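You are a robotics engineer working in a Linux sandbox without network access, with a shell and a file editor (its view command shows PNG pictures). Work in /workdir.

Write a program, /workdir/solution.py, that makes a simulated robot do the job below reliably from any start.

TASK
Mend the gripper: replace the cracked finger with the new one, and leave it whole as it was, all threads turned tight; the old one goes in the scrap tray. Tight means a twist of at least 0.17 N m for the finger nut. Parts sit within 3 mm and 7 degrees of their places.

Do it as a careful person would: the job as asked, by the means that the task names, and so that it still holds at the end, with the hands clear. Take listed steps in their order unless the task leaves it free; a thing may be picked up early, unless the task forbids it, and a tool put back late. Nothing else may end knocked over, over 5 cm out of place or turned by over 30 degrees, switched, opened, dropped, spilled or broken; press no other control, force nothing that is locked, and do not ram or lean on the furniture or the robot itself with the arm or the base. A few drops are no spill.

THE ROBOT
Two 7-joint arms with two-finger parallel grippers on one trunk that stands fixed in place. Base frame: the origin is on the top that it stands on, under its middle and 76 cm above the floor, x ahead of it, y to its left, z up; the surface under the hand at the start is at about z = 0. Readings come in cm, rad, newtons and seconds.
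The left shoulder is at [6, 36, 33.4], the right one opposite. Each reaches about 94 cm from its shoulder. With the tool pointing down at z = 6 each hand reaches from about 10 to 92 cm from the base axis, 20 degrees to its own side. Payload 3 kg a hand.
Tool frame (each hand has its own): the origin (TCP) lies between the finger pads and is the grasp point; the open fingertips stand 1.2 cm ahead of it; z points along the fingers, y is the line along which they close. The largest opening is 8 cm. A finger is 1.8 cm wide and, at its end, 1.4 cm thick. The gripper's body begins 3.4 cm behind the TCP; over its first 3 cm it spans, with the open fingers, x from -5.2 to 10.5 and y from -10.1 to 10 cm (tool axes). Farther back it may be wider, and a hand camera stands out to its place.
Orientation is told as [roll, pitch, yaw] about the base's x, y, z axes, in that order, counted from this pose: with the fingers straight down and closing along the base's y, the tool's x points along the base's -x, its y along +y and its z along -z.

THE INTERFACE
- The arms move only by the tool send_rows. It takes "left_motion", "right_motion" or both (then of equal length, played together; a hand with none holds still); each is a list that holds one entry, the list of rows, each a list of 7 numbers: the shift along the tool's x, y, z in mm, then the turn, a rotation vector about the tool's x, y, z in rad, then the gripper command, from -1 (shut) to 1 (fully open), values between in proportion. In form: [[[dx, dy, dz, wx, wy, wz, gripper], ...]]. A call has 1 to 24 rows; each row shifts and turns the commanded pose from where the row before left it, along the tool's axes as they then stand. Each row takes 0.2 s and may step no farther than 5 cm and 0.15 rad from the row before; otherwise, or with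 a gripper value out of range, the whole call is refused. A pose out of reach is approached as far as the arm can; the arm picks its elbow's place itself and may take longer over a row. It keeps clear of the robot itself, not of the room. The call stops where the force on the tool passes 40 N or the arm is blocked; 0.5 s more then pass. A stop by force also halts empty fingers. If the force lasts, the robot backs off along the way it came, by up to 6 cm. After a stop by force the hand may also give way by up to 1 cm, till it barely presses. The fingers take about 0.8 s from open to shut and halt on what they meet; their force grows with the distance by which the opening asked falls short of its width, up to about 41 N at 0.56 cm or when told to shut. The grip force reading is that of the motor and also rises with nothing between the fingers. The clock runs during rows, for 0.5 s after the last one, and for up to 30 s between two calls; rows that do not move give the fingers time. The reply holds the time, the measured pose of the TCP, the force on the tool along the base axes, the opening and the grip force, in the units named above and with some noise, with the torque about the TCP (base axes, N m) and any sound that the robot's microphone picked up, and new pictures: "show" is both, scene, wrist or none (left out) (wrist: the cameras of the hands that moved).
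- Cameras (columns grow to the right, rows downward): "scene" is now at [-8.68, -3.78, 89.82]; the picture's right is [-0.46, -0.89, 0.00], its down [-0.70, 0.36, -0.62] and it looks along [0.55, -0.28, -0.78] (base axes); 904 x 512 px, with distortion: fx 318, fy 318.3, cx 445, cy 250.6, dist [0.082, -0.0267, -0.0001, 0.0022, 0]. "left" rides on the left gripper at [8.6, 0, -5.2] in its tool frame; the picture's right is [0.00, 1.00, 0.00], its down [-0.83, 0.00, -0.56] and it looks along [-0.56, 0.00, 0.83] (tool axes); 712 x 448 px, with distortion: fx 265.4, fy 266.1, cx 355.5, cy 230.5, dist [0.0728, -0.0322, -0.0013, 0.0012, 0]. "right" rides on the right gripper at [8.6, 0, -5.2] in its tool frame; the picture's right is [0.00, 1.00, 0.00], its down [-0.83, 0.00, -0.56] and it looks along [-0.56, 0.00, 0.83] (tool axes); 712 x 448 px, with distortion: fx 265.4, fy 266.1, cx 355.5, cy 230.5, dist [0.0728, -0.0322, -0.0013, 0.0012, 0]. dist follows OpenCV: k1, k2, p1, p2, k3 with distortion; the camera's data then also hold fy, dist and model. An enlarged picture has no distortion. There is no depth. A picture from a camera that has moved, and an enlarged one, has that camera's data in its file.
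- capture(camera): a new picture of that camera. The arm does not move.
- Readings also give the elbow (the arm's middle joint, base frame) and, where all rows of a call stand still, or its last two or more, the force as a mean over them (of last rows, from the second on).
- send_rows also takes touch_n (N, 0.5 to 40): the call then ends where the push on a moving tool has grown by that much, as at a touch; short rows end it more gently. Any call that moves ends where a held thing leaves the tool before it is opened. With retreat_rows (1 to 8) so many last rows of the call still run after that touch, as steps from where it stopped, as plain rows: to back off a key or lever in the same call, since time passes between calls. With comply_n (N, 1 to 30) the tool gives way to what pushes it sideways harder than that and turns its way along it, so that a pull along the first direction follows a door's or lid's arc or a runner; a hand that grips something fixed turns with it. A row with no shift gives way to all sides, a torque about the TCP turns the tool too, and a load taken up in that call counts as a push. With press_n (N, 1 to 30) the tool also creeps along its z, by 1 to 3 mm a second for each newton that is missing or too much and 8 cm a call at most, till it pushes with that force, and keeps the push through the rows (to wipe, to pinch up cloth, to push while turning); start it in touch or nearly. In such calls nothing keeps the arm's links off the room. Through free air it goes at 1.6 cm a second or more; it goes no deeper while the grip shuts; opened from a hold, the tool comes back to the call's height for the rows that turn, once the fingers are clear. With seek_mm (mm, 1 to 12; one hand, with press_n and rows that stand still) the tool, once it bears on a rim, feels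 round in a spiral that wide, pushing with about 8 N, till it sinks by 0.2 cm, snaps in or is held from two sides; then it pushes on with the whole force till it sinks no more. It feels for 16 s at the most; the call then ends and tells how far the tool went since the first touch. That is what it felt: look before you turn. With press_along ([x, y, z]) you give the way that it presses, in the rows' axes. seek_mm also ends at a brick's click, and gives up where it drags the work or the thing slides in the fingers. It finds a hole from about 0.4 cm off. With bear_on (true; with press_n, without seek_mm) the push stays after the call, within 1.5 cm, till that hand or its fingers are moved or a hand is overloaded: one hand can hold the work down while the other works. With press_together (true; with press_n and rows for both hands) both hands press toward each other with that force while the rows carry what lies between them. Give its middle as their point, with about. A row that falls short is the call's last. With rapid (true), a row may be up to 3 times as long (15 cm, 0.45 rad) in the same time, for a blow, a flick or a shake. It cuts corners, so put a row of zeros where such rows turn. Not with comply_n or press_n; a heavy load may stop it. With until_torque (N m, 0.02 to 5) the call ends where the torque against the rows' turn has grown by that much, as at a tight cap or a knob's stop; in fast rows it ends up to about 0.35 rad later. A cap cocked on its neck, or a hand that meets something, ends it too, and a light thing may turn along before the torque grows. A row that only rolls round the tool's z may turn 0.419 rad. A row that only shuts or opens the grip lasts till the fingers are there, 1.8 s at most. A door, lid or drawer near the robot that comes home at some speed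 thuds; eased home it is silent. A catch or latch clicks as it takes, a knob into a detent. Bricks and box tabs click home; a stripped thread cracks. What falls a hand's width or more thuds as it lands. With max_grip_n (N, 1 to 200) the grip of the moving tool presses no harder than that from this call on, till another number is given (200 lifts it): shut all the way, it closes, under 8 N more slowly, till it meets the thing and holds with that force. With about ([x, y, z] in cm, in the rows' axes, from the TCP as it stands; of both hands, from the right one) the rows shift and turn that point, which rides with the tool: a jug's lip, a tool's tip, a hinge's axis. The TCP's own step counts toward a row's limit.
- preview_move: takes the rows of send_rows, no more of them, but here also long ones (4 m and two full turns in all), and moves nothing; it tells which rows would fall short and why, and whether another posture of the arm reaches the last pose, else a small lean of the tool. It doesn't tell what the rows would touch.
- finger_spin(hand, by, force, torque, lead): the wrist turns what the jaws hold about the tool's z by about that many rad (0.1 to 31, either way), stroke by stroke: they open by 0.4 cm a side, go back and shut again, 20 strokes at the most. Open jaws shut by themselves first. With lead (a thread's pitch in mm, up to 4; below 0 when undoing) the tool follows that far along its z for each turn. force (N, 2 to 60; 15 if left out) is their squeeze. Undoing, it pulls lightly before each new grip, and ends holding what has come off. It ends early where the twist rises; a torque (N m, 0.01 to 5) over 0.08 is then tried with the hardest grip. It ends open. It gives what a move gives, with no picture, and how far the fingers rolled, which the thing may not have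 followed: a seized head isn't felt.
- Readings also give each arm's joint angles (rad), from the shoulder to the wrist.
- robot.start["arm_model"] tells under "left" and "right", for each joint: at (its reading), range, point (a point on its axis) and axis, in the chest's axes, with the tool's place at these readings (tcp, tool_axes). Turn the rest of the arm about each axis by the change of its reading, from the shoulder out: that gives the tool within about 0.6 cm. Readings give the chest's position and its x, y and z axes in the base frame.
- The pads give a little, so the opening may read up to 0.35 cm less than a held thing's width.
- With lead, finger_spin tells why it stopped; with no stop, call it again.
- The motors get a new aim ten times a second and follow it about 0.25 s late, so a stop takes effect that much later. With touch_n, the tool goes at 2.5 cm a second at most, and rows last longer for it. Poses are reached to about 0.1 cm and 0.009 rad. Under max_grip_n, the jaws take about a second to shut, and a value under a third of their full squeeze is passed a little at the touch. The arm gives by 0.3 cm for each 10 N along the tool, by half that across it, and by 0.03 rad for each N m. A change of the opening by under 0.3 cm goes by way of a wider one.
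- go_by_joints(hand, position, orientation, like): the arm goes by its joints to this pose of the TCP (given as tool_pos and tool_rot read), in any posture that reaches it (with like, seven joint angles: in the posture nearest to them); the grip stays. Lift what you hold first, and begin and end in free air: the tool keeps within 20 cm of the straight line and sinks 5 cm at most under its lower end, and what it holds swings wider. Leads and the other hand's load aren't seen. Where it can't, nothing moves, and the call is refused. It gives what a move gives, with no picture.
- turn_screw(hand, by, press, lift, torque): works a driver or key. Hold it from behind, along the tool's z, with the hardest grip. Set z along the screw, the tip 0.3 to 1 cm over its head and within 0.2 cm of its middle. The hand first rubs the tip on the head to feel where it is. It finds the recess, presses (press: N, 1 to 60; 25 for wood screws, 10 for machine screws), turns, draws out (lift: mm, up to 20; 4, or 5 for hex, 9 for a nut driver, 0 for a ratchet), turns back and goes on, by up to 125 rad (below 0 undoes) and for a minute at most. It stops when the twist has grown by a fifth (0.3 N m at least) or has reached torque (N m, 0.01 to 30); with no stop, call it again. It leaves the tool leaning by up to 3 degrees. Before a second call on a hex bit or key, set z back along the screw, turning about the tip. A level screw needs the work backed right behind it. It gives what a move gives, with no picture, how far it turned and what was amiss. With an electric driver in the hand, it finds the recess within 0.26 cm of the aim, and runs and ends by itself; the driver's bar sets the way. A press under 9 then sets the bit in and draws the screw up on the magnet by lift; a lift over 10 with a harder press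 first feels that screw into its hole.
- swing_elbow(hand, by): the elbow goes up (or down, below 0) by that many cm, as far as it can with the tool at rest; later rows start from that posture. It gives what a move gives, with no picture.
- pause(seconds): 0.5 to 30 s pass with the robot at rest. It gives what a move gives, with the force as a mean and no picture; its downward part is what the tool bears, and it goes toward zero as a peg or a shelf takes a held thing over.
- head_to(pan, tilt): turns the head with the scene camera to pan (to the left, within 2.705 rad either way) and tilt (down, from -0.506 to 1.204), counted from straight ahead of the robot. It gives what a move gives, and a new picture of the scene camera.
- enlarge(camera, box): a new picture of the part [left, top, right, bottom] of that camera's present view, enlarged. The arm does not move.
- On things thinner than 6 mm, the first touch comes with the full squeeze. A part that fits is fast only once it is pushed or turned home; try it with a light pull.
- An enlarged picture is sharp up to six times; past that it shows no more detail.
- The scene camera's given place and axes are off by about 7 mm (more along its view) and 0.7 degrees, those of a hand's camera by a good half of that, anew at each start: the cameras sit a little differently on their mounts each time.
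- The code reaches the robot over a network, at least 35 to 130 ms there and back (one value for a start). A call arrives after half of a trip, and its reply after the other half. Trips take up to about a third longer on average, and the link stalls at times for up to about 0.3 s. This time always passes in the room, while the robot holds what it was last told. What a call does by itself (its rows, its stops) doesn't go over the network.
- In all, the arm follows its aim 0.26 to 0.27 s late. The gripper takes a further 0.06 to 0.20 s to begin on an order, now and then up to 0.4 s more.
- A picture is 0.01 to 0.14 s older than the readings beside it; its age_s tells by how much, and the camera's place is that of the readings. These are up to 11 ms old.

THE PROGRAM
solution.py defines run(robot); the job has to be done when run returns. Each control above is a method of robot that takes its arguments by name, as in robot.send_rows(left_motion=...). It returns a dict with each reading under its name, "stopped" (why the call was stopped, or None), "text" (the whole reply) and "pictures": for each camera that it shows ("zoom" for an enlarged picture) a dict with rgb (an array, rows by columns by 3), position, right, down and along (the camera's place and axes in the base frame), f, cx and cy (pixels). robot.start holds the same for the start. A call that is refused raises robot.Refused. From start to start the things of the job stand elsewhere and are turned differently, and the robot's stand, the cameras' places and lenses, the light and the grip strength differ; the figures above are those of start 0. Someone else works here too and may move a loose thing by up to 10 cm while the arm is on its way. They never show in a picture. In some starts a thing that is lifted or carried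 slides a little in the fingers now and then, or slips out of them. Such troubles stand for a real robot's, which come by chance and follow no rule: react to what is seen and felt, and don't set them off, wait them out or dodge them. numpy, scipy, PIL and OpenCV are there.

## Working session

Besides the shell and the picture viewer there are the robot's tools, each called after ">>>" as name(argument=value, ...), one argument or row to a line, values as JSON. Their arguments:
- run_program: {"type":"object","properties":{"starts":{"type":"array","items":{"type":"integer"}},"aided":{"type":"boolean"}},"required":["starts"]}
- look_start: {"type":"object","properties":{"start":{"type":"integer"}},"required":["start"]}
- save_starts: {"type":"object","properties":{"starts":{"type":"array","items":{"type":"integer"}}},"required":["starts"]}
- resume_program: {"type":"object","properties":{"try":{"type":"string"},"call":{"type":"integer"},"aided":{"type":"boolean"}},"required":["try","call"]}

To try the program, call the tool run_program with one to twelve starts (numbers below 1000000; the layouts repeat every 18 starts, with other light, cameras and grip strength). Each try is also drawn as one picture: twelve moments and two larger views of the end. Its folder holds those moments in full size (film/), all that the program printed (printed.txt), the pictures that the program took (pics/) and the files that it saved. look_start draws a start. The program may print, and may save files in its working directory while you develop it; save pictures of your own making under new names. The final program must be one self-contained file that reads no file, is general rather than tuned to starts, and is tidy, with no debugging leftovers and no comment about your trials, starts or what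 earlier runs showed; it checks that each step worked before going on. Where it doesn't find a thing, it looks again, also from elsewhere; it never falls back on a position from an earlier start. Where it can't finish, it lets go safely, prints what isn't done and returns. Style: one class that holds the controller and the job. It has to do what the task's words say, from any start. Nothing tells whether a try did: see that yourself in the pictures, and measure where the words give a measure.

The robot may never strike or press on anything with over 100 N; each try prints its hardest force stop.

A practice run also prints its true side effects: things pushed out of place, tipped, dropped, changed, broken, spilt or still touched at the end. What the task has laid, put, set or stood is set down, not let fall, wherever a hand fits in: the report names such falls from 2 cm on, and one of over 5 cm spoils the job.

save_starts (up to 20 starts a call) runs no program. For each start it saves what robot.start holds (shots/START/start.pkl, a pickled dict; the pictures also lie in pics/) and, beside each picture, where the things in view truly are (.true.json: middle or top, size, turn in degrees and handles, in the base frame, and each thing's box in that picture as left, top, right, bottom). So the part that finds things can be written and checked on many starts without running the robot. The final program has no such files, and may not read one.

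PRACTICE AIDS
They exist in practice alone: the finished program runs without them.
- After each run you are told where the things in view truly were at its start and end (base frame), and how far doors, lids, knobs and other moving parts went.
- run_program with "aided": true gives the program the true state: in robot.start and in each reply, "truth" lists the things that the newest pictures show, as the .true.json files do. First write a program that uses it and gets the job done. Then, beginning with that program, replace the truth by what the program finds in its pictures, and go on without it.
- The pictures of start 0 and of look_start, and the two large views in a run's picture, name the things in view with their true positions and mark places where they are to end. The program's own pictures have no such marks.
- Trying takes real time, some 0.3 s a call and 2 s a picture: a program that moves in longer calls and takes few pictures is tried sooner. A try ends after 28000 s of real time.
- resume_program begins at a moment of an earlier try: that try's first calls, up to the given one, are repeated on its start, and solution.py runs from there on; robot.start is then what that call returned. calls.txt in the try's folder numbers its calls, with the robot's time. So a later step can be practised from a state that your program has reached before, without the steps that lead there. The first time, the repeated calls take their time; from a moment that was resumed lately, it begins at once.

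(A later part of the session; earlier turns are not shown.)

```bash
cd /workdir && sed -n 480,960p dev/sol.py
```

```text
            pixels = rays * (1 + k1 * square + k2 * square ** 2) * self.lens["f"] + (self.lens["cx"], self.lens["cy"])
            low = np.clip(pixels.min(0) - margin, 0, size - 40)
            high = np.clip(pixels.max(0) + margin, low + 40, size)
        reply = self.robot.enlarge(camera="right", box=[int(v) for v in (*low, *high)])
        self.note_truth(reply)  #D
        return self.view_of(reply["pictures"]["zoom"])

    def view_of(self, picture):
        """A picture with its camera, the solids of the jaws, and how well each pixel fits each part's colour."""
        rgb = np.asarray(picture["rgb"], np.float32)
        soft = cv2.GaussianBlur(rgb, (0, 0), 1.0) + 10
        red, blue = np.log(soft[..., 0] / soft[..., 1]), np.log(soft[..., 2] / soft[..., 1])
        if self.white is None:
            grey = (abs(red) < 0.15) & (abs(blue) < 0.15) & (soft[..., 1] > 80)
            self.white = np.median(red[grey]), np.median(blue[grey])
        red, blue = red - self.white[0], blue - self.white[1]
        colours = {"blue": ramp(blue - red, 0.3, 0.55), "red": ramp(red, 0.55, 0.8),
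                   "brass": ramp(-blue, 0.15, 0.33) * ramp(red / np.maximum(-blue, 0.1), 0.46, 0.36),
                   "beige": ramp(red - blue - self.board_warmth, 0.06, 0.11) * ramp(np.maximum(red, -1.4 * blue), 0.55, 0.4),
                   "grey": ramp(np.hypot(red, blue), 0.2, 0.1)}
        nominal = self.camera_pose(picture)
        tool = nominal @ inv(self.mount)
        return Record(rgb=rgb, colours=colours, warmth=red - blue, f=picture["f"],
                      centre=np.array([picture["cx"], picture["cy"]]), nominal=nominal, camera=nominal @ self.mount_error,
                      tool=tool, jaws=placed(tool, self.jaws(self.opening)),
                      load=placed(tool @ self.held.hold, self.held.kind.solids) if self.held else [])

    @staticmethod
    def project(view, points):
        seen = (points - view.camera[:3, 3]) @ view.camera[:3, :3]
        return seen[..., :2] / np.maximum(seen[..., 2:], 0.5) * view.f + view.centre

    @staticmethod
    def rays(view, pixels):
        """Directions through the pixels, scaled to a depth of one."""
        return np.c_[(pixels - view.centre) / view.f, np.ones(len(pixels))] @ view.camera[:3, :3].T

    def sample(self, view, image, points):
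        pixels = self.project(view, points).astype(np.float32)
        return cv2.remap(image.astype(np.float32), pixels[..., 0], pixels[..., 1], cv2.INTER_LINEAR)

    @staticmethod
    def meets(origin, rays, planes, depth):
        """Which rays enter a solid before that depth."""
        slope = rays @ planes[:, :3].T
        reach = -(planes[:, :3] @ origin + planes[:, 3] + 0.01) / np.where(slope == 0, 1e-9, slope)
        enter, leave = np.where(slope < 0, reach, 0).max(1), np.where(slope >= 0, reach, np.inf).min(1)
        return (enter < leave) & (enter < depth)

    def edges(self, view, pixels, normals, colour, reach):
        """Seeks, along each normal, the edge where the colour ends. Gives its place and whether there is one."""
        offsets = np.arange(-reach - 4, reach + 4.01, 0.5)
        lines = (pixels[:, None] + offsets[:, None] * normals[:, None]).astype(np.float32)

        def along(image):
            return cv2.remap(image.astype(np.float32), lines[..., 0], lines[..., 1], cv2.INTER_LINEAR,
                             borderMode=cv2.BORDER_REPLICATE)

        rgb = along(view.rgb)
        slope = norm(gaussian_filter1d(rgb, 2.0, axis=1, order=1), axis=2)
        if colour == "steel":
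            ends = 0.6 + 0.4 * (rgb[:, :-16].sum(2) < rgb[:, 16:].sum(2))
        else:
            fits = along(view.colours[colour])
            ends = np.clip(fits[:, :-16] - fits[:, 16:], 0, 1)
        before, here, after = slope[:, 7:-9], slope[:, 8:-8], slope[:, 9:-7]
        peak = (here >= before) & (here > after)
        best = (np.sqrt(here) * ends * peak * (1 - 0.5 * (offsets[8:-8] / reach) ** 2)).argmax(1)
        at = np.arange(len(pixels)), best
        offset = offsets[best + 8] + 0.25 * (before - after)[at] / np.minimum((before - 2 * here + after)[at], -1e-6)
        return pixels + normals * offset[:, None], (ends[at] > 0.4) & peak[at] & (here[at] > 2)

    def outline(self, view, solids, others, reach):
        """Pairs points on the visible outline of the solids with edges in the picture."""
        everything = solids + others + view.jaws + view.load
        planes = [planes_of(corners) for corners, _ in everything]
        eye, size, rows = view.camera[:3, 3], np.array(view.rgb.shape[1::-1]), [np.zeros((0, 9))]
        for k, (corners, colour) in enumerate(solids):
            if colour is None:
                continue
            flat = self.project(view, corners)
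            start = cv2.convexHull(flat.astype(np.float32), returnPoints=False)[:, 0]
            end = np.roll(start, -1)
            lengths = norm(flat[end] - flat[start], axis=1)
            marks = np.r_[0, np.cumsum(lengths)]
            way = np.arange(2.5, min(marks[-1], 5000), 5)
            side = np.searchsorted(marks, way) - 1
            i, j, share = start[side], end[side], (way - marks[side]) / lengths[side]
            points = corners[i] + (corners[j] - corners[i]) * share[:, None]
            pixels, depth = self.project(view, points), (points - eye) @ view.camera[:3, 2]
            normals = (flat[j] - flat[i])[:, ::-1] * (1, -1) / lengths[side, None]
            normals *= np.sign(((pixels - flat.mean(0)) * normals).sum(1))[:, None]
            free = (pixels > 3).all(1) & (pixels < size - 4).all(1)
            outside, inside = self.rays(view, pixels + 3 * normals), self.rays(view, pixels - 3 * normals)
            for m, (_, other) in enumerate(everything):
                if m != k and free.any():
                    free &= ~self.meets(eye, outside, planes[m], np.inf if other == colour else depth - 0.3)
                    free &= ~self.meets(eye, inside, planes[m], depth - 0.3)
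            if free.any():
                found, valid = self.edges(view, pixels[free], normals[free], colour, reach)
                base = sum(len(earlier) for earlier, _ in solids[:k])
                rows.append(np.c_[i[free] + base, j[free] + base, share[free], found, normals[free], valid,
                                  np.full(len(valid), k)])
        rows = np.vstack(rows)
        return Record(i=rows[:, 0].astype(int), j=rows[:, 1].astype(int), share=rows[:, 2:3], found=rows[:, 3:5],
                      normals=rows[:, 5:7], valid=rows[:, 7] > 0, solid=rows[:, 8].astype(int))

    def misfit(self, view, solids, pairs):
        corners = corners_of(solids)
        points = corners[pairs.i] + (corners[pairs.j] - corners[pairs.i]) * pairs.share
        return ((self.project(view, points) - pairs.found) * pairs.normals).sum(1)

    def solve(self, views, pairs, model, x, spread, scale):
        def residuals(x):
            errors = np.concatenate([self.misfit(v, model(x, v), p)[p.valid] for v, p in zip(views, pairs)])
            return np.r_[np.sign(errors) * scale * np.sqrt(np.log1p((errors / scale) ** 2)), x / spread]

        return least_squares(residuals, x, x_scale=np.minimum(spread, 1), max_nfev=12).x

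    def fit(self, views, model, spread, others=(), reaches=(25, 12, 6, 4), x=None):
        """The parameters, expected within their spread of zero, that lay model(x, view) on the pictures' edges."""
        spread = np.array(spread, float)
        x = np.zeros(len(spread)) if x is None else x
        for reach in reaches:
            pairs = [self.outline(view, model(x, view), list(others), reach) for view in views]
            x = self.solve(views, pairs, model, x, spread, max(0.7, reach / 6))
        return x

    def support(self, views, solids, others):
        """The share of the solids' visible outline that the pictures bear out."""
        good = total = 0
        for view in views:
            pairs = self.outline(view, solids, others, 5)
            slack = max(2.0, 0.05 * view.f / norm(corners_of(solids).mean(0) - view.camera[:3, 3]))
            good += (pairs.valid & (abs(self.misfit(view, solids, pairs)) < slack)).sum()
            total += len(pairs.valid)
        return good / max(total, 25)

    def paint(self, view, solids, shape, colour=None):
        """Where the solids show that colour, or without one where they show at all."""
        mask = np.zeros(shape, np.uint8)
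        depths = [(corners - view.camera[:3, 3]) @ view.camera[:3, 2] for corners, _ in solids]
        for k in np.argsort([-depth.mean() for depth in depths]):
            if depths[k].min() > 0.5:
                hull = cv2.convexHull((self.project(view, solids[k][0]) * 16).astype(np.int32))
                cv2.fillConvexPoly(mask, hull, int(colour is None or solids[k][1] == colour), shift=4)
        return mask > 0

    def cutout(self, view, part, middle):
        """A small copy of the picture round a point: where it has the part's colour, and where the part could show."""
        colour, eye = part.kind.colour, view.camera[:3, 3]
        scale = 32 * max(1, (middle - eye) @ view.camera[:3, 2]) / (size_of(part.kind) * view.f)
        offset = 48 - self.project(view, middle) * scale
        cut = Record(camera=view.camera, f=view.f * scale, centre=view.centre * scale + offset)
        shrink = np.c_[np.eye(2) * scale, offset]
        hiding = [(corners, other) for corners, other in self.solids([part]) + view.jaws + view.load
                  if other == colour or (corners[:, 2].max() > middle[2] + 1
                                         and norm(corners.mean(0) - eye) < norm(middle - eye))]
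        cut.open = ((cv2.warpAffine(np.ones(view.rgb.shape[:2], np.uint8), shrink, (96, 96)) > 0)
                    & (cv2.dilate(self.paint(cut, hiding, (96, 96)).astype(np.uint8), np.ones((3, 3))) == 0))
        seen = (cv2.warpAffine(view.colours[colour], shrink, (96, 96)) > 0.5) & cut.open
        _, labels = cv2.connectedComponents(cv2.morphologyEx(seen.astype(np.uint8), cv2.MORPH_OPEN, np.ones((3, 3))))
        cut.seen = np.isin(labels, labels[30:66, 30:66]) & (labels > 0)
        return cut

    def likeness(self, cut, part, pose):
        """How well the part at that pose covers what shows of its colour (0 to 1), and its drawn shape."""
        drawn = self.paint(cut, placed(pose, part.kind.solids), (96, 96), part.kind.colour)
        shown = drawn & cut.open
        return (shown & cut.seen).sum() / max((shown | cut.seen).sum(), 0.5 * drawn.sum(), 1), shown

    # ------------------------------------------------------------ finding things

    @staticmethod
    def resting(kind, rest, at, yaw):
        """The pose of a part that lies with the direction rest downward, its middle over the point at."""
        down = np.array(rest) / norm(rest)
        axis = np.cross(down, (0, 0, -1)) if abs(down[2]) < 0.999 else np.array([0, 1.0, 0])
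        pose = frame(yaw=yaw) @ nudge((0, 0, 0), axis / norm(axis) * np.arccos(-down[2]))
        middle, bottom = apply(pose, kind.middle), apply(pose, corners_of(kind.solids))[:, 2].min()
        return shifted(pose, (at[0] - middle[0], at[1] - middle[1], at[2] - bottom))

    def patches(self, view, part):
        """Patches of a part's colour that nothing known explains: the ray through each, and its area at depth one."""
        colour = part.kind.colour
        known = [solid for solid in self.solids([part]) if solid[1] == colour] + view.jaws + view.load
        known = cv2.dilate(self.paint(view, known, view.rgb.shape[:2]).astype(np.uint8), np.ones((7, 7)))
        mask = ((view.colours[colour] > 0.5) & (known == 0)).astype(np.uint8)
        _, _, stats, centres = cv2.connectedComponentsWithStats(cv2.morphologyEx(mask, cv2.MORPH_OPEN, np.ones((3, 3))))
        return [(ray, area / view.f ** 2) for ray, area in zip(self.rays(view, centres[1:]), stats[1:, cv2.CC_STAT_AREA])
                if area > 40]

    def sightings(self, views, part):
        """Points on or near the board at which both pictures show a patch of the part's colour and size."""
        eyes, size, found = [view.camera[:3, 3] for view in views], size_of(part.kind), []
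        for pair in product(*(self.patches(view, part) for view in views)):
            point, gap = crossing(eyes, [ray for ray, _ in pair])
            areas = [area * ((point - eye) @ view.camera[:3, 2] / size) ** 2 for (_, area), eye, view in zip(pair, eyes, views)]
            top = self.gripper[2, 3] + 8 if norm(point[:2] - self.gripper[:2, 3]) < 13 else self.level() + 6
            if (gap < 0.3 * size and -2 < point[2] < top and 0.2 < min(areas) and max(areas) < 4
                    and cv2.pointPolygonTest(self.board, tuple(point[:2]), True) > -25):
                found.append(point)
        return found

    def guesses(self, views, part, middle, turns=()):
        """For each way the part can lie, the pose that covers its colour round a point best, as (likeness, pose).

        The poses are then tilted by steps of the given sizes, for a part that leans on something.
        """
        kind, cuts = part.kind, [self.cutout(view, part, middle) for view in views]
        if min(cut.seen.sum() for cut in cuts) < 30:
            return []

        def centre(masks):
            rays = [self.rays(cut, np.argwhere(mask).mean(0)[None, ::-1])[0] for cut, mask in zip(cuts, masks)]
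            return crossing([cut.camera[:3, 3] for cut in cuts], rays)[0]

        def centred(pose):
            pose = shifted(pose, target - apply(pose, kind.middle))
            shown = [self.likeness(cut, part, pose)[1] for cut in cuts]
            if all(mask.any() for mask in shown):
                pose = shifted(pose, target - centre(shown))
            return np.mean([self.likeness(cut, part, pose)[0] for cut in cuts]), pose

        target, found = centre([cut.seen for cut in cuts]), []
        for rest in kind.rests:
            best = max((centred(self.resting(kind, rest, middle, yaw)) for yaw in np.arange(24) * np.pi / 12), key=first)
            for turn in turns:
                for axis in np.vstack([np.eye(3)[::-1], -np.eye(3)[::-1]]):
                    tried = centred(nudge((0, 0, 0), axis * turn) @ best[1])
                    if tried[0] > best[0] + 0.015 * (axis[2] == 0):
                        best = tried
            found.append(best)
        return sorted(found, key=first, reverse=True)

    def refine(self, views, part, pose):
        """Fits a loose part to the edges in the pictures. With only one of them, its height and tilt stay."""
        pivot, others = frame(apply(pose, part.kind.middle)), self.solids([part])
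        freedom = 0.5 if len(views) > 1 else 0.02
        x = self.fit(views, lambda x, _: placed(adjusted(pose, pivot, x), part.kind.solids),
                     [1, 1, freedom, freedom / 8, freedom / 8, 0.3], others)
        pose = adjusted(pose, pivot, x)
        support = self.support(views, placed(pose, part.kind.solids), others)
        self.log("   refine", part.name, self.pp(pose), "mid", apply(pose, part.kind.middle).round(2), "tilt", round(np.degrees(np.arccos(pose[2, 2]))), "moved", x.round(2), "support", round(support, 2))  #D
< truncated lines 245-246 >
...turn support, pose

    def looking(self, target, yaw, lean, distance, across=(0, 0)):
        """The tool pose that shows a point from that distance, off the picture's middle by across."""
        pose = frame(yaw=yaw, pitch=lean) @ FINGERS_DOWN
        camera, ray = pose @ self.mount, np.r_[across, 1]
        return shifted(pose, target - camera[:3, 3] - camera[:3, :3] @ ray / norm(ray) * distance)

    def look_down(self, x, y, height):
        """Holds the camera high over a point, or as near to it as the arm reaches, looking straight down."""
        target = np.array([x, y, 0.0])
        for inward, yaw in product(np.arange(12) * 0.05, self.rearward + [self.azimuth(target)]):
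            pose = self.looking(target + inward * (self.shoulder - target) * (1, 1, 0), yaw,
                                np.arcsin(-self.mount[0, 2]), height)
            if self.posture(pose)[1] > 0.15:
                break
        self.travel(self.above(pose, 0))

    def close_views(self, part, pose):
        """Two pictures of a loose part from different sides."""
        target, views, walls = apply(pose, part.kind.middle), [], self.walls(aloft=True)
        blocks = [planes_of(corners) for corners, _ in self.solids([part])]
        corners, points, yaw = apply(pose, corners_of(part.kind.solids)), self.hand_points(), self.angles(self.aim)[0]
        options = []
        for heading in np.linspace(*self.yaw_range(target), 12):
            for lean, distance in ((0.15, 20), (0.3, 26), (0.5, 24), (0, 30), (0.6, 32)):
                tool = self.looking(target, heading, lean, distance, (0, -0.1))
                eye = (tool @ self.mount)[:3, 3]
                if self.room(tool, points, walls) > 1 and self.posture(tool)[1] > 0.15:
                    hidden = np.any([self.meets(eye, corners - eye, planes, 0.97) for planes in blocks], 0).mean()
                    options.append((4 * hidden + distance / 20 + lean + 0.1 * abs(heading - yaw),
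                                    (eye - target) / distance, tool))
        for _ in range(2):
            if options:
                _, sight, tool = min(options, key=first)
                options = [option for option in options if norm(option[1] - sight) > 0.5]
                self.travel(tool)
                views.append(self.picture(corners, 30))
        return views

    def search(self, part):
        """Looks for a loose part from above, first round where it was last, then all over the board and beside it."""
        last = self.gripper[:3, 3] if part.pose is None else part.pose[:3, 3]
        spots = [last + self.gripper[:3, :3] @ (x, y, 0) for x, y in ((0, -8), (10, 2), (-10, 0), (0, 10))]
        spots += [apply(self.gripper, (x, y, 0)) for x, y in ((18, 8), (28, -6), (12, -18), (-8, -18), (-24, -6), (-10, 8))]
        part.state, views, doubtful = "lost", [], []
        for x, y, _ in spots:
            self.look_down(x, y, 42)
            view = self.picture(box(x - 26, x + 26, y - 26, y + 26, 0, 0))
            leads = []
            for pair in ([view, other] for other in views[::-1] if norm(other.camera[:3, 3] - view.camera[:3, 3]) > 8):
                for point in self.sightings(pair, part):
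                    if all(norm(point - lead[2]) > 2 for lead in leads + doubtful):
                        leads += [(*guess, point, pair) for guess in self.guesses(pair, part, point)[:1] if guess[0] > 0.5]
            views.append(view)
            self.log("  search", part.name, [(round(l[0], 2), l[2].round(1)) for l in leads])  #D
            for _, pose, point, pair in sorted(leads, key=first, reverse=True)[:3]:
                doubtful.append((*self.confirm(part, pose, pair), point))
                if doubtful[-1][0] > 0.75:
                    return self.found(part, doubtful[-1][1])
        support, pose, _ = max(doubtful, key=first, default=(0, None, None))
        if support < 0.5:
            raise RuntimeError(f"the {part.name} is nowhere to be seen")
        self.found(part, pose)

    def confirm(self, part, pose, far_views):
        """Takes a close look at what seems to be the part. Gives how sure it is, and its pose."""
        views = (self.close_views(part, pose) + far_views)[:2]
        guesses = self.guesses(views, part, apply(pose, part.kind.middle), (0.4, 0.25, 0.15, 0.08))
        self.log("   guesses", [round(g[0], 2) for g in guesses])  #D
        support, pose = max((self.refine(views, part, guess) for likeness, guess in guesses[:3] if likeness > 0.5),
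                            key=first, default=(0, pose))
        return support * all(self.shows(view, part, pose) for view in views), pose

    def found(self, part, pose):
        """Notes where a part is: back on its studs, or loose."""
        part.state, part.pose = "loose", pose
        if part is self.tray:
            part.pose = frame((*apply(pose, TRAY.middle)[:2], self.level()), yaw_of(pose))
            return
        for turn in part.kind.turns:
            off = inv(self.gripper @ part.seat) @ pose @ turn
            if (norm(off[:2, 3]) < 0.3 and off[2, 2] > 0.99 and abs(yaw_of(off)) < 0.2
                    and -0.3 < off[2, 3] < 0.3 + THREAD_LENGTH * (part.kind is NUT)):
                part.state, part.pose = "mounted", raised(self.gripper @ part.seat, max(0, off[2, 3]) * (part.kind is NUT))
        self.log("  FOUND", part.name, part.state, apply(pose, part.kind.middle).round(2), self.pp(pose))  #D

    def shows(self, view, part, pose):
        likeness = self.likeness(self.cutout(view, part, apply(pose, part.kind.middle)), part, pose)[0]
        self.log("   shows", part.name, round(likeness, 2))  #D
        return likeness > (0.65 if part.kind is TRAY else 0.4)

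    def review(self):
        """Looks whether the loose things are still where they were, and finds those that are not."""
        if all(part.state != "lost" for part in self.parts):
            self.look_down(*self.board.mean(0), 46)
            view = self.picture(np.c_[self.board, np.zeros(4)], 25)
            for part in [p for p in self.parts if p.state == "loose" and not self.shows(view, p, p.pose)]:
                part.state = "lost"
        for part in self.parts:
            if part.state == "lost":
                self.search(part)

    def place_gripper(self, pose):
        for part in self.parts:
            if part.state == "mounted":
                part.pose = pose @ (part.seat if part.pose is None else inv(self.gripper) @ part.pose)
        self.gripper = pose

    def spot_gripper(self, view):
        """The level pose at which the colours of the mounted parts fit a picture from above best."""
        cell, eye = 0.4, view.camera[:3, 3]
        grid = np.stack(np.meshgrid(*[np.arange(-100, 101) * cell] * 2, [0]), -1)[:, :, 0] + eye * (1, 1, 0)
        height = BOARD_THICKNESS + GRIPPER_HEIGHT if self.gripper is None else self.gripper[2, 3]
        marks = {}
        for part in self.parts:
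            for mark in apply(part.seat, part.kind.marks) if part.state == "mounted" else ():
                colour = part.kind.colour
                image = 1 - view.colours["blue"] if colour == "beige" else view.colours[colour]
                layer = cv2.blur(self.sample(view, image, grid + (0, 0, height + mark[2])), (3, 3))
                marks.setdefault(colour, []).append((mark * (1, 1, 0), layer))
        best = (0, None)
        yaws = np.arange(120) * np.pi / 60 if self.gripper is None else yaw_of(self.gripper) + np.linspace(-1, 1, 41)
        for yaw in yaws:
            score = np.prod([np.mean([np.roll(layer, -(apply(frame(yaw=yaw), mark)[1::-1] / cell).round().astype(int), (0, 1))
                                      for mark, layer in group], 0) for group in marks.values()], 0)
            score = cv2.GaussianBlur(score, (0, 0), 1)
            if score.max() > best[0]:
                best = score.max(), frame(grid[np.unravel_index(score.argmax(), score.shape)] + (0, 0, height), yaw)
        self.log("  spot_gripper", round(best[0], 2), best[1] is not None and self.pp(best[1]))  #D
        return best[1] if best[0] > 0.12 else None

    def assembly(self, pose):
        """The mounted parts on a gripper at that pose. The cracked finger stands out too little to be fitted."""
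        return [(corners, None if part is self.old else colour) for part in self.parts if part.state == "mounted"
                for corners, colour in placed(pose @ part.seat, part.kind.solids)]

    def find_gripper(self):
        """Looks over the right arm's side of the table, from several places if need be. Gives the wide picture."""
        for out, aside in ((47, 8), (45, 28), (42, -10), (30, 10), (60, 14)):
            self.look_down(self.shoulder[0] + out, self.shoulder[1] + aside, 52)
            wide = self.picture()
            guess = self.spot_gripper(wide)
            if guess is None:
                continue
            view = self.picture(corners_of(self.assembly(guess)), 20)
            x = self.fit([view], lambda x, _: self.assembly(guess @ frame(x[:3], x[3])), [2, 2, 0.3, 0.2])
            pose = guess @ frame(x[:3], x[3])
            support = self.support([view], self.assembly(pose), [])
            self.log("  gripper", self.pp(pose), round(support, 2)); self.draw(view, self.assembly(pose), "gripper")  #D
            if support > 0.4:
                self.place_gripper(pose)
                return wide
        raise RuntimeError("the gripper is nowhere to be seen")

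    def find_board(self, view):
        """Outlines the even grey patch round the gripper, and keeps the hand away from what stands behind it."""
        cell = 0.5
        grid = apply(self.gripper, np.stack(np.meshgrid(*[np.arange(-90, 91) * cell] * 2, [-GRIPPER_HEIGHT]), -1)[:, :, 0])
        grey, light = self.sample(view, view.colours["grey"], grid) > 0.5, self.sample(view, view.rgb[..., 1], grid)
        distance = norm(grid[..., :2] - self.gripper[:2, 3], axis=2)
        ring = grey & (distance > 8) & (distance < 14)
        even = grey & (light > 0.72 * np.median(light[ring]))
        _, labels = cv2.connectedComponents(cv2.morphologyEx(even.astype(np.uint8), cv2.MORPH_OPEN, np.ones((5, 5))))
        patch = labels == np.bincount(labels[ring & (labels > 0)]).argmax()
        self.board_warmth = np.median(self.sample(view, view.warmth, grid)[patch])
        self.board = cv2.boxPoints(cv2.minAreaRect(grid[patch][:, :2].astype(np.float32)))
        side = np.sign(inv(self.gripper)[1, 3])
        rim = (apply(inv(self.gripper), np.c_[self.board, np.zeros(4)])[:, 1] * side).max()
        stand = np.vstack([box(-45, 45, rim + 1.5, rim + 50, 0, 0), box(-45, 45, rim + 8.5, rim + 50, 27, 27)])
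        self.keep_out = [apply(raised(self.gripper, -GRIPPER_HEIGHT), stand * (1, side, 1))]
        self.rearward = [yaw_of(self.gripper) + side * np.pi / 2]
        self.log("  board", apply(inv(self.gripper), np.c_[self.board, np.zeros(4)])[:, :2].round(1).tolist(), side)  #D

    def calibrate(self):
        """Measures how the camera sits on the hand, from views of the gripper that differ in every way."""
        start, middle, views, pairs = self.gripper, apply(self.gripper, (0, 0, 3)), [], []
        for turn, lean, distance, across in ((-1.8, 0.55, 30, (0.55, -0.1)), (-1.8, 0.25, 28, (-0.55, -0.3)),
                                             (-0.3, 0, 22, (0, -0.25)), (1.3, 0, 23, (0.3, -0.35)),
                                             (1.3, 0.7, 30, (-0.3, -0.1)), (2.3, 0.15, 22, (0, -0.25))):
            pose = self.above(self.looking(middle, np.mean(self.yaw_range(middle)) + turn, lean, distance, across), 0, 2)
            if self.posture(pose)[1] < 0.1:
                continue
            self.travel(pose)
            view = self.picture(corners_of(self.assembly(start)), 18)
            x = self.fit([view], lambda x, _: self.assembly(start @ nudge(x[:3], x[3:])), [1, 1, 1, 0.02, 0.02, 0.05],
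                         reaches=(50, 30, 15, 8))
            views.append(view)
            pairs.append(self.outline(view, self.assembly(start @ nudge(x[:3], x[3:])), [], 6))
        mounted = [part for part in self.parts if part.state == "mounted"]

        def poses(x):
            gripper = start @ frame(x[6:9], x[9])
            return [gripper @ part.seat @ nudge((a, b, 0), (0, 0, c)) for part, (a, b, c) in zip(mounted, x[10:].reshape(-1, 3))]

        def model(x, view):
            back = view.camera @ inv(view.nominal @ nudge(x[:3], x[3:6]))
            return [(corners, None if part is self.old else colour) for part, pose in zip(mounted, poses(x))
                    for corners, colour in placed(back @ pose, part.kind.solids)]

        spread = np.r_[[0.5] * 3, [0.02] * 3, 3, 3, 3, 0.3, np.ravel([self.play(part)[[0, 1, 3]] for part in mounted])]
        x = self.solve(views, pairs, model, np.zeros(len(spread)), spread, 3)
        x = self.fit(views, model, spread, reaches=(6, 4), x=x)
        self.mount_error, self.gripper = nudge(x[:3], x[3:6]), start @ frame(x[6:9], x[9])
        for part, pose in zip(mounted, poses(x)):
            part.pose = pose
        for view in views:
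            view.camera = view.nominal @ self.mount_error
        support = self.support(views, model(x, views[0]), [])
        self.log("calibrated", len(views), x[:6].round(4), self.pp(self.gripper), round(support, 2), x[10:].round(2))  #D
        if len(views) < 4 or support < 0.45:
            self.mount_error = np.eye(4)
            raise RuntimeError("the pictures of the gripper do not agree")

    @staticmethod
    def play(part):
        """How far a mounted part may sit off its seat: along x, y and z, and turned."""
        return np.array([0.004, 0.004, 0.02, 1e-4] if part.kind is NUT else [0.03, 0.03, 0.02, 0.01])

    def inspect(self, side=1, fresh=None):
        """Measures one side of the gripper from three directions. Tells whether the part fresh is where expected."""
        middle = apply(self.gripper, (side * STUD_X, 0, 0))
        yaws = np.mean(self.yaw_range(middle)) + np.array([-2.1, 0, 2.1])
        if self.angles(self.aim)[0] > yaws[1]:
            yaws = yaws[::-1]
        self.travel(frame(middle + (0, 0, 11.5), yaws[0]) @ FINGERS_DOWN, 8)
        views = []
        for yaw in yaws:
            self.roll(self.angles(self.aim)[0] - yaw)
            views.append(self.picture(apply(self.gripper, box(3.2, 8.6, -3.6, 3.6, 0, 5.9) * (side, 1, 1)), 6))
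        shown = [p for p in self.parts if p.state == "mounted" and p.seat[0, 3] * side > 0]
        pivot, studs = self.gripper @ frame((side * STUD_X, 0, 0)), placed(self.gripper, self.studs(side))

        def poses(x):
            change = pivot @ frame(x[:3], x[3]) @ inv(pivot)
            return change, [change @ self.gripper @ raised(part.seat, (inv(self.gripper) @ part.pose)[2, 3] - part.seat[2, 3])
```

```bash
cd /workdir && sed -n 960,1420p dev/sol.py; cat dev/off.py; cat /tmp/w/ed.py; cat dev/lg.sh; cat dev/build.py
```

```text
            return change, [change @ self.gripper @ raised(part.seat, (inv(self.gripper) @ part.pose)[2, 3] - part.seat[2, 3])
                            @ nudge(own[:3], (0, 0, own[3])) for part, own in zip(shown, x[4:].reshape(-1, 4))]

        def model(x, _):
            change, found = poses(x)
            return placed(change, studs) + [s for part, pose in zip(shown, found) for s in placed(pose, part.kind.solids)]

        others = [s for p in self.parts if p.state in ("mounted", "loose") and not any(p is q for q in shown)
                  for s in placed(p.pose, p.kind.solids)]
        spread = np.r_[0.3, 0.3, 0.02, 0.02, np.ravel([self.play(p) * ((4, 4, 10, 2) if p is fresh else 1) for p in shown])]
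        x = self.fit(views, model, spread, others, reaches=(20, 12, 6, 4))
        support = self.support(views, model(x, None), others)
        self.log("  inspect", side, x[:4].round(3), "support", round(support, 2), x[4:].round(2))  #D
        self.draw(views[1], model(x, None), "inspect")  #D
        if support < 0.4 and fresh is None:
            self.find_gripper()
            raise RuntimeError("the gripper does not look as expected")
        change, found = poses(x)
        if support >= 0.4:
            self.place_gripper(change @ self.gripper)
            for part, pose in zip(shown, found):
                part.pose = pose
        if fresh is not None:
            support = self.support(views, placed(fresh.pose, fresh.kind.solids), self.solids([fresh]))
            self.log("   fresh", fresh.name, self.pp(inv(self.gripper @ fresh.seat) @ fresh.pose), round(support, 2))  #D
        return support > 0.45

    def survey(self):
        """Finds the gripper and the board, and measures the camera."""
        self.find_board(self.find_gripper())
        self.calibrate()

    def measure_hold(self, part):
        """Looks how the part sits in the jaws, where it may have slid."""
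        kind = part.kind
        view = self.picture(apply(self.tool() @ part.hold, corners_of(kind.solids)), 22)
        view.load = []
        # A nut mirrors the jaws, so its outline counts for nothing in front of them.
        others, pivot = self.solids() + [(corners, "brass") for corners, _ in view.jaws], frame((0, 0, 0.4))
        spread = [0.1, 0.03, 0.1, 0.004, 0.05, 0.004] if kind is NUT else [0.3, 0.1, 0.3, 0.02, 0.1, 0.03]
        cut = self.cutout(view, part, apply(view.tool @ part.hold, kind.middle))
        slides = [adjusted(part.hold, pivot, (x, 0, z, 0, turn, 0)) for x in np.linspace(-0.9, 0.9, 7)
                  for z in np.linspace(-0.3, 1.2, 6) for turn in np.linspace(-0.6, 0.6, 9)]
        best = (0, None)
        for guess in (part.hold, max(slides, key=lambda hold: self.likeness(cut, part, view.tool @ hold)[0])):
            x = self.fit([view], lambda x, _: placed(view.tool @ adjusted(guess, pivot, x), kind.solids), spread, others)
            hold = adjusted(guess, pivot, x)
            support = self.support([view], placed(view.tool @ hold, kind.solids), others)
            self.log("   hold", part.name, self.pp(hold @ part.grasp.pose), "support", round(support, 2), "w", self.now["right_grip_width"])  #D
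            if support > best[0] + 0.03:
                best = support, hold
            if support > 0.8:
                break
        if best[0] > 0.4:
            part.hold = best[1]
        self.draw(view, placed(view.tool @ part.hold, kind.solids), "hold")  #D

    # ------------------------------------------------------------ picking and placing

    def seats(self, part):
        """The poses in which a part can be put on its studs."""
        seat = raised(self.gripper @ part.seat, THREAD_LENGTH * (part.kind is NUT))
        return [(0, seat @ turn) for turn in part.kind.turns]

    def free_spots(self, part, downs=((0, 0, -1),)):
        """Poses to set a part down in, one of downs downward: near the work, clear of the board's rim and of things."""
        work, spots, size = apply(self.gripper, (STUD_X, 0, 0))[:2], [], 0.85 * size_of(part.kind)
        shapes = [cv2.convexHull(corners[:, :2].astype(np.float32)) for corners, _ in self.solids([part])]
        for x in np.arange(-36, 36, 2.0):
            for y in np.arange(-24, 24, 2.0):
                at = apply(self.gripper, (x, y, -GRIPPER_HEIGHT))
                rim = cv2.pointPolygonTest(self.board, tuple(at[:2]), True) - size
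                gap = min(-cv2.pointPolygonTest(shape, tuple(at[:2]), True) for shape in shapes) - size
                housing = -cv2.pointPolygonTest(shapes[0], tuple(at[:2]), True)
                if rim > 1 and gap > 2.5 and housing > 6:
                    spots.append((0.02 * norm(at[:2] - work) + 0.08 * max(0, 6 - rim) + 0.1 * max(0, 6 - gap)
                                  + 0.15 * max(0, 12.5 - housing), at))
        return [(cost, self.resting(part.kind, down, at, yaw)) for cost, at in sorted(spots, key=first)[:24]
                for down in downs for yaw in yaw_of(self.gripper) + np.arange(8) * np.pi / 4]

    def tray_spots(self, part):
        return [(0.3 * abs(y) + (k > 0), self.resting(part.kind, rest, apply(self.tray.pose, (0, y, TRAY_FLOOR)), yaw))
                for k, rest in enumerate(part.kind.rests) for y in (0, -2, 2)
                for yaw in yaw_of(self.tray.pose) + np.arange(4) * np.pi / 2]

    def easiest(self, options, hold, opening, walls, yaw):
        """Of (cost, pose of the part), the one that suits the hand best with this hold, and what it costs."""
        ranked = []
        for cost, pose in options:
            tool = pose @ inv(hold)
            if tool[2, 2] < -0.35:
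                ranked.append((cost + 0.08 * abs(self.angles(tool)[0] - yaw), np.arccos(min(1, -tool[2, 2])), pose))
        best = (np.inf, None)
        for cost, lean, pose in sorted(ranked, key=lambda r: r[0] + r[1]):
            if cost + lean >= best[0]:
                break
            best = min(best, (cost + self.strain(pose @ inv(hold), opening, walls), pose), key=first)
        return best

    def plan(self, part, goals, choices):
        """Of the choices, the best grasp that suits both the part as it lies and one of the goals, or None."""
        here, there, best = self.walls(), self.walls([part], sunk=0.15), (np.inf, None, None)
        poses, yaw = [(0, part.pose @ turn) for turn in part.kind.turns], self.angles(self.aim)[0]
        for grasp in sorted(choices, key=lambda choice: choice.cost):
            if grasp.cost < best[0]:
                cost, pose = self.easiest(poses, inv(grasp.pose), grasp.opening, here, yaw)
                if cost + grasp.cost < best[0]:
                    cost += grasp.cost + self.easiest(goals, inv(grasp.pose), grasp.opening, there,
                                                      self.angles(pose @ grasp.pose)[0])[0]
                    best = min(best, (cost, grasp, pose), key=first)
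        if best[1] is not None:
            part.pose = best[2]
            self.log("  plan", part.name, round(best[0], 2), "grasp", self.pp(best[1].pose @ FINGERS_DOWN), best[1].width, "tool", self.pp(part.pose @ best[1].pose @ FINGERS_DOWN))  #D
        return best[1]

    def rough_grasps(self, part):
        """Grasps from every side round the middle of a part, which will turn as the jaws shut."""
        middle, found = frame(apply(part.pose, part.kind.middle)), []
        corners = apply(inv(middle) @ part.pose, corners_of(part.kind.solids))
        for yaw in np.arange(24) * np.pi / 12:
            opening = 2 * abs(corners @ (-np.sin(yaw), np.cos(yaw), 0)).max() + 1
            if opening <= 8:
                found += grasps(inv(part.pose) @ middle, [yaw], (0, 0.3, -0.3, -0.6, -0.9), (0.6, 1.0), None, opening, opening)
        return found

    def detours(self, part):
        """Goals on the board and grasps that get a part as near to upright as may be, or at least into the open."""
        yield self.free_spots(part), part.kind.grasps
        for tilt in (0.25, 0.5, 1.4, 1.75):
            if tilt < np.arccos(max((part.pose @ turn)[2, 2] for turn in part.kind.turns).clip(-1, 1)) + 0.1:
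                downs = [frame(yaw=k * np.pi / 2, pitch=tilt)[:3, :3] @ (0, 0, -1) for k in range(4)]
                yield self.free_spots(part, downs), part.kind.grasps
        yield self.free_spots(part, [-part.pose[2, :3]]), part.kind.grasps + self.rough_grasps(part)

    def fetch(self, part, goals):
        """Gets a part into the hand so that it can go to one of goals(part), by way of the board if it lies awkwardly."""
        for _ in range(5):
            if part.state == "lost":
                self.search(part)
            if part.state == "held":
                return
            grasp = self.plan(part, goals(part), part.kind.grasps)
            if grasp is not None:
                return self.pick(part, grasp)
            for spots, choices in self.detours(part):
                grasp = self.plan(part, spots, choices)
                if grasp is not None:
                    self.pick(part, grasp)
                    self.set_down(part, spots)
                    break
            else:
                break
        raise RuntimeError(f"the hand cannot get at the {part.name}")

    def hold(self, part, grasp):
        part.state, part.grasp, part.hold, part.width = "held", grasp, inv(grasp.pose), self.now["right_grip_width"]
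        self.held = part

    def pick(self, part, grasp):
        """Grips a part, after a last look at a loose one, and lifts it gently."""
        self.travel(self.above(part.pose @ grasp.pose, 3, opening=grasp.opening), grasp.opening)
        mounted, part.state = part.state == "mounted", "lost"
        if not mounted:
            support, pose = self.refine([self.picture(apply(part.pose, corners_of(part.kind.solids)), 25)], part, part.pose)
            if support < 0.45:
                raise RuntimeError(f"the {part.name} is no longer where it was")
            part.pose = pose
        if not self.approach(part.pose @ grasp.pose, tolerance=0.05 if mounted else 0.1):
            raise RuntimeError(f"the hand met something on its way to the {part.name}")
        width = self.shut_jaws(part.kind.force)
        self.log("   shut", part.name, width, self.now["right_gripper_force"], self.now["right_ft_force"])  #D
        if width < 0.5 or (grasp.width and abs(width - grasp.width + 0.05) > 0.35):
            self.open_jaws(grasp.opening)
            raise RuntimeError(f"the jaws missed the {part.name}")
        self.hold(part, grasp)
        lift = self.gripper[2, 3] + STUD_TOP + 0.5 - apply(part.pose, corners_of(part.kind.solids))[:, 2].min()
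        if lift < 5 and not self.move(raised(self.aim, max(lift, 0.5)), step=0.3, touch_n=8):
            self.move(part.pose @ grasp.pose, step=0.3, touch_n=6)
            self.release(part)
            self.found(part, part.pose)
            raise RuntimeError(f"the {part.name} sticks on the studs")

    def release(self, part):
        """Opens the jaws and takes them up, clear of the part."""
        part.pose, part.state, self.held = self.tool() @ part.hold, "loose", None
        self.open_jaws(part.grasp.opening)
        self.move(self.above(self.aim, 3), step=2)

    def carry(self, part, goals, short):
        """Takes the held part over a goal that the hand can bring it to, or that short of. Gives the goal or None."""
        walls = self.walls(sunk=short)
        for _ in range(3):
            goal = self.easiest(goals, part.hold, part.grasp.opening, walls, self.angles(self.aim)[0])[1]
            if goal is None:
                break
            self.travel(self.above(goal @ inv(part.hold), 3, 1.5))
            self.measure_hold(part)
            if self.strain(goal @ inv(part.hold), part.grasp.opening, walls) < np.inf:
                self.log("  carry", part.name, "goal", self.pp(goal), "tool", self.pp(goal @ inv(part.hold) @ FINGERS_DOWN))  #D
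                return goal
        return None

    def set_down(self, part, goals):
        """Lowers the held part till the surface takes it, and looks how it stands."""
        goal = self.carry(part, goals, 0.4)
        if goal is None:
            goal = self.carry(part, self.free_spots(part, [part.hold[2, :3]]), 2)
        if goal is None:
            raise RuntimeError(f"there is no room to set the {part.name} down")
        tool = goal @ inv(part.hold)
        self.travel(self.above(tool, 3))
        if self.move(raised(tool, 0.7), step=0.5, touch_n=3):
            self.move(raised(tool, -1.3), step=0.12, touch_n=2.5)
        height = self.tool()[2, 3] - tool[2, 3]
        self.log("   set down", part.name, round(height, 2), self.now["right_ft_force"])  #D
        if abs(height) > 1.15:
            self.move(self.above(self.aim, 3))
            raise RuntimeError(f"the {part.name} found no footing")
        self.release(part)
        pose = raised(part.pose, goal[2, 3] - part.pose[2, 3])
        support, part.pose = self.refine([self.picture(apply(pose, corners_of(part.kind.solids)), 25)], part, pose)
        if support < 0.6:
            part.state = "lost"

    def slide_on(self, part):
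        """Puts the held part on its studs, trying slightly other places where it does not go on."""
        for offset in np.array([(0, 0), (0, 0), (1, 0), (-1, 0), (0, 1), (0, -1)]) * 0.11:
            goal = self.carry(part, self.seats(part), 0.5)
            if goal is None:
                break
            tool = shifted(goal, self.gripper[:3, :3] @ (*offset, 0)) @ inv(part.hold)
            bottom = apply(goal, corners_of(part.kind.solids))[:, 2].min()
            depth, holes = self.gripper[2, 3] + STUD_TOP - bottom, apply(part.hold @ inv(goal), (*goal[:2, 3], bottom))
            self.travel(self.above(tool, 3))
            if self.approach(raised(tool, depth + 0.25), holes, 0.03):
                for _ in range(4):
                    self.move(raised(self.aim, tool[2, 3] - 0.3 - self.tool()[2, 3]), step=0.15, touch_n=4)
                    left = self.tool()[2, 3] - tool[2, 3]
                    self.log("   slide_on", part.name, offset, "left", round(left, 2), "of", round(depth, 2), self.now["right_ft_force"], (self.tool() - tool)[:2, 3].round(2))  #D
                    if left < 0.2 or left > depth - 0.3:
                        break
                if left < min(0.5, depth - 0.25):
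                    self.release(part)
                    part.state, part.pose = "mounted", raised(self.gripper @ part.seat, THREAD_LENGTH * (part.kind is NUT))
                    return
            self.move(raised(self.aim, depth + 1), step=0.5)
        self.set_down(part, self.free_spots(part))
        raise RuntimeError(f"the {part.name} does not go on its studs")

    # ------------------------------------------------------------ the nuts

    def hand_to_nut(self, nut, yaw):
        """Brings the open jaws down round the head of a mounted nut."""
        nut.pose = frame(nut.pose[:3, 3], yaw)
        tool = nut.pose @ NUT.grasps[0].pose
        self.travel(self.above(tool, 3, opening=NUT_OPENING), NUT_OPENING)
        if not self.approach(tool):
            raise RuntimeError("the hand met something on its way to a nut")
        return tool

    def grip_nut(self, force):
        if abs(self.shut_jaws(force) - NUT.grasps[0].width) > 0.25:
            self.open_jaws(NUT_OPENING)
            raise RuntimeError("the jaws missed a nut")

    def regrip(self, angle, tool):
        """Opens, rolls back and centres the jaws on the nut again."""
        self.opening = self.jaw_order = NUT_OPENING
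        self.move()
        self.roll(angle)
        error = tool[:3, 3] - self.tool()[:3, 3]
        if norm(error) > 0.1:
            self.move(shifted(self.aim, 0.6 * error))

    def unscrew(self, nut):
        """Undoes a nut stroke by stroke, and ends holding it."""
        low, high = self.yaw_range(nut.pose[:3, 3])
        tool, lead = self.hand_to_nut(nut, low), (high - low) / (2 * np.pi) * THREAD_PITCH
        rise = (inv(self.gripper) @ nut.pose)[2, 3] - NUT_SEAT
        for stroke in range(16):
            self.grip_nut(200 if stroke in (0, 12) else NUT.force)
            self.roll(low - high, -lead)
            self.log("   stroke", stroke, (self.tool() - tool)[:3, 3].round(2), self.now["right_ft_force"], self.now["right_ft_torque"], self.now["right_grip_width"])  #D
            if rise + lead < THREAD_LENGTH + 0.05:
                tool, nut.pose = raised(tool, lead), raised(nut.pose, lead)
            rise += lead
            if rise > THREAD_LENGTH and self.move(raised(self.aim, 1.0), step=0.25, touch_n=4):
                return self.hold(nut, NUT.grasps[0])
            self.regrip(high - low, tool)
        raise RuntimeError("a nut does not come off")

    def run_down(self, nut):
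        """Turns a nut down with a light grip till it bears on the clamp bar."""
        low, high = self.yaw_range(nut.pose[:3, 3])
        tool, seat = self.hand_to_nut(nut, high), (self.gripper @ nut.seat @ NUT.grasps[0].pose)[2, 3]
        for stroke in range(14):
            self.grip_nut(20)
            free = self.roll(high - low, 0.1, until_torque=0.1)
            turned = high - self.angles(self.tool())[0]
            self.log("   stroke", stroke, round(turned, 2), (self.tool() - tool)[:3, 3].round(2), self.now["right_ft_force"], self.now["right_ft_torque"], self.now["right_grip_width"])  #D
            drop = min(turned / (2 * np.pi) * THREAD_PITCH, tool[2, 3] - seat)
            tool, nut.pose = raised(tool, -drop), raised(nut.pose, -drop)
            if not free and turned < 1.2 and tool[2, 3] < seat + 0.2:
                break
            self.regrip(-turned, tool)
        self.open_jaws(NUT_OPENING)
        self.move(self.above(self.aim, 3))
        self.check_seated(nut)
        if (inv(self.gripper) @ nut.pose)[2, 3] > NUT_SEAT + 0.15:
            raise RuntimeError("a nut has not gone down its thread")

    def tighten(self, nut):
        """Turns a nut on in short steps till the twist that it resists with is well over the one asked for."""
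        tool = self.hand_to_nut(nut, np.mean(self.yaw_range(nut.pose[:3, 3])) + 0.8)
        for force in (TIGHTENING_GRIP, TIGHTENING_GRIP, 200, 200):
            self.grip_nut(force)
            twists = [0, 0]
            for _ in range(16):
                self.roll(0.08)
                twists.append(self.now["right_ft_torque"][2])
                if np.mean(twists[-3:]) > 1.5 * TIGHT and min(twists[-3:]) > TIGHT:
                    self.log("   tighten", force, self.now["right_gripper_force"], twists, self.now["right_ft_force"])  #D
                    self.open_jaws(NUT_OPENING)
                    self.move(self.above(self.aim, 3))
                    return
            self.log("   tighten", force, self.now["right_gripper_force"], twists, self.now["right_ft_force"])  #D
            self.regrip(-16 * 0.08, tool)
        raise RuntimeError("a nut does not come tight")

    # ------------------------------------------------------------ the job

    def take_off(self, part):
        """Takes a part off the gripper and sets it down: the cracked finger in the tray, all else on the board."""
        spots = self.tray_spots if part is self.old else self.free_spots
        self.review()
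        if part.state == "mounted":
            self.inspect()
            if part.kind is NUT:
                self.unscrew(part)
        self.fetch(part, spots)
        self.set_down(part, spots(part))
        if part is self.old and not self.scrapped():
            raise RuntimeError("the cracked finger is not in the tray")

    def scrapped(self):
        self.review()
        corners = apply(inv(self.tray.pose) @ self.old.pose, corners_of(OLD_FINGER.solids))
        return (abs(corners[:, :2]) < corners_of(TRAY.solids)[:, :2].max(0)).all() and corners[:, 2].min() < 1.2

    def check_seated(self, part):
        if not self.inspect(fresh=part):
            part.state = "lost"
            raise RuntimeError(f"the {part.name} is not on its studs")

    def put_on(self, part):
        """Puts a part on its studs, and runs a nut down."""
        self.review()
        if part.state == "loose":
            self.inspect()
        if part.state != "mounted":
            self.fetch(part, self.seats)
            self.slide_on(part)
        self.check_seated(part)
        if part.kind is NUT:
            self.run_down(part)

    def fasten(self, nuts):
        self.inspect(np.sign(nuts[0].seat[0, 3]))
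        for nut in nuts:
            self.tighten(nut)

    def check(self):
        """A last look at the mended side and at the tray."""
        self.inspect()
        if not self.scrapped():
            self.take_off(self.old)

    def make_room(self):
        """Takes the left hand out of the way and gives the right arm an upright elbow."""
        start, park = self.tool("left"), self.shoulder * (1, -1, 1) + (39, -6, 9)
        shift = start[:3, :3].T @ (park - start[:3, 3])
        lift = start[:3, :3].T @ (0, 0, max(0, park[2] - start[2, 3]))
        rows = []
        for leg in (lift, shift - lift):
            count = int(norm(leg) // 4) + 1
            rows += [[*map(float, leg * 10 / count), 0, 0, 0, 1]] * count
        self.now = self.robot.send_rows(left_motion=[rows])
        if self.now["stopped"]:
            raise RuntimeError("the left arm was stopped on its way")
        self.move(raised(self.aim, max(0, 40 - self.aim[2, 3])))
        self.go_by_joints(self.aim)

    def back_off(self):
        """Gets the hand up into free air after a step has failed."""
        if not self.held and self.jaw_order == 0:
            self.open_jaws(min(8, self.now["right_grip_width"] + 1))
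        self.move(self.above(self.aim, 0, room=6), step=1, touch_n=10)

    def run(self):
        steps = [("move the left arm aside", self.make_room), ("find the gripper", self.survey)]
        steps += [(f"take off the {part.name}", self.take_off, part) for part in (*self.nuts, self.bar, self.old)]
        steps += [(f"put on the {part.name}", self.put_on, part) for part in (self.new, self.bar, *self.nuts)]
        steps += [("tighten the new finger's nuts", self.fasten, self.nuts),
                  ("tighten the other finger's nuts", self.fasten, self.far_nuts), ("check the work", self.check)]
        failures = 0
        while steps and failures < 5:
            name, step, *arguments = steps[0]
            self.log("STEP", name)  #D
            try:
                if failures:
                    self.back_off()
                step(*arguments)
                steps, failures = steps[1:], 0
            except (RuntimeError, ValueError, self.robot.Refused) as trouble:
                print(f"While trying to {name}: {trouble}.")
                self.log("TROUBLE", name, trouble)  #D
                if not isinstance(trouble, RuntimeError): import traceback; traceback.print_exc(file=LOG)  #D
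                failures += 1
        self.withdraw()
        print("Not done: " + "; ".join(step[0] for step in steps) + "." if steps else "The gripper is mended.")

    def withdraw(self):
        """Sets down whatever the hand still holds and takes the hand clear."""
        for _ in range(3):
            try:
                self.back_off()
                if self.held:
                    self.set_down(self.held, self.free_spots(self.held))
                self.move(self.above(self.aim, 0, room=12))
                if self.gripper is not None: self.look_down(*self.gripper[:2, 3], 45); self.picture()  #D
                return
            except (RuntimeError, ValueError, self.robot.Refused) as trouble:
                print(f"While taking the hand clear: {trouble}.")


def run(robot):
    GripperRepair(robot).run()
# offline helpers: a GripperRepair with saved pictures
import sys,pickle,os,json,glob,re
os.makedirs('/tmp/w',exist_ok=True); os.chdir('/tmp/w'); sys.path.insert(0,'/workdir/dev')
import numpy as np, cv2, sol
from sol import *
from PIL import Image
def load(f):
    j=json.load(open(f[:-4]+'.json')); p={k:(np.array(v) if isinstance(v,list) else v) for k,v in j.items()}
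    p['rgb']=np.array(Image.open(f).convert('RGB')); return p
class R: pass
def make(run):
    d='/workdir/runs/'+run; r=R(); r.start=pickle.load(open('/workdir/shots/0/start.pkl','rb'))
    g=GripperRepair(r)
    log=open(d+'/log.txt').read()
    line=[l for l in log.split('\n') if 'calibrated' in l][0]
    a=[np.array(x.split(),float) for x in re.findall(r'\[([^\]]*)\]',line)]
    g.mount_error=nudge(a[0][:3],a[0][3:]); g.place_gripper(frame(a[1][:3],np.radians(a[1][3])))
    g.board=apply(g.gripper,[(-28,11,0),(-28,-17,0),(28,-17,0),(28,11,0)])[:,:2].astype(np.float32)
    fs=sorted(glob.glob(d+'/pics/*_zoom.png'),key=lambda f:int(os.path.basename(f).split('_')[0]))
    g.view_of(load(fs[0]))
    return g,fs
import re
P='/workdir/dev/sol.py'
s=open(P).read()
def rep(a,b):
    global s
    assert s.count(a)==1,(s.count(a),a)
    s=s.replace(a,b)
def method(name,new):
    """replace a whole method (with its decorator line kept)"""
    global s
    m=re.search(r'^    def %s\(.*?(?=^    def |^    @static|^    # -----|^def run)'%name,s,re.S|re.M)
    assert m,name
    tail='\n\n' if s[m.end():].startswith('def run') else '\n'
    s=s[:m.start()]+(new.strip('\n')+'\n'+tail if new.strip() else '')+s[m.end():]
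def save(): open(P,'w').write(s)
#!/bin/bash
# lg.sh run from to [width]
awk -v a=$2 -v b=$3 '$1>=a && $1<=b' /workdir/runs/$1/log.txt | sed -e 's/stopped in row \([0-9]*\) (right hand): the force on the tool changed by as much as was asked[^[]*\[\]/touch \1/' -e 's/stopped in row \([0-9]*\) (right hand): the torque grew[^[]*\[\]/torque \1/' -e 's/np.float64//g' -e 's/array//g' -e 's/  */ /g' | cut -c1-${4:-200}
import sys
src=open('/workdir/dev/sol.py').read()
if len(sys.argv)>1 and sys.argv[1]=='final':
    src=''.join(l for l in src.splitlines(True) if not l.rstrip().endswith('#D'))
open('/workdir/solution.py','w').write(src)
compile(src,'solution.py','exec'); print(len(src.splitlines()),'lines')
```

```bash
cd /workdir && sed -n 715,730p dev/sol.py; ls /tmp/w/*.py | head -50; ls runs | tail -12; nproc
```

```text
    def refine(self, views, part, pose):
        """Fits a loose part to the edges in the pictures. With only one of them, its height and tilt stay."""
        pivot, others = frame(apply(pose, part.kind.middle)), self.solids([part])
        freedom = 0.5 if len(views) > 1 else 0.02
        x = self.fit(views, lambda x, _: placed(adjusted(pose, pivot, x), part.kind.solids),
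                     [1, 1, freedom, freedom / 8, freedom / 8, 0.3], others)
        pose = adjusted(pose, pivot, x)
        support = self.support(views, placed(pose, part.kind.solids), others)
        self.log("   refine", part.name, self.pp(pose), "mid", apply(pose, part.kind.middle).round(2), "tilt", round(np.degrees(np.arccos(pose[2, 2]))), "moved", x.round(2), "support", round(support, 2))  #D
        self.draw(views[0], placed(pose, part.kind.solids), f"refine{support:.2f}")  #D
        return support, pose

    def looking(self, target, yaw, lean, distance, across=(0, 0)):
        """The tool pose that shows a point from that distance, off the picture's middle by across."""
        pose = frame(yaw=yaw, pitch=lean) @ FINGERS_DOWN
        camera, ray = pose @ self.mount, np.r_[across, 1]
/tmp/w/e1.py
/tmp/w/e2.py
/tmp/w/e3.py
/tmp/w/ed.py
/tmp/w/t.py
011_start0
012_start0
013_start0
014_start0
015_start0
016_start0
017_start0
017_start1
017_start2
017_start3
017_start4
017_start5
2
```

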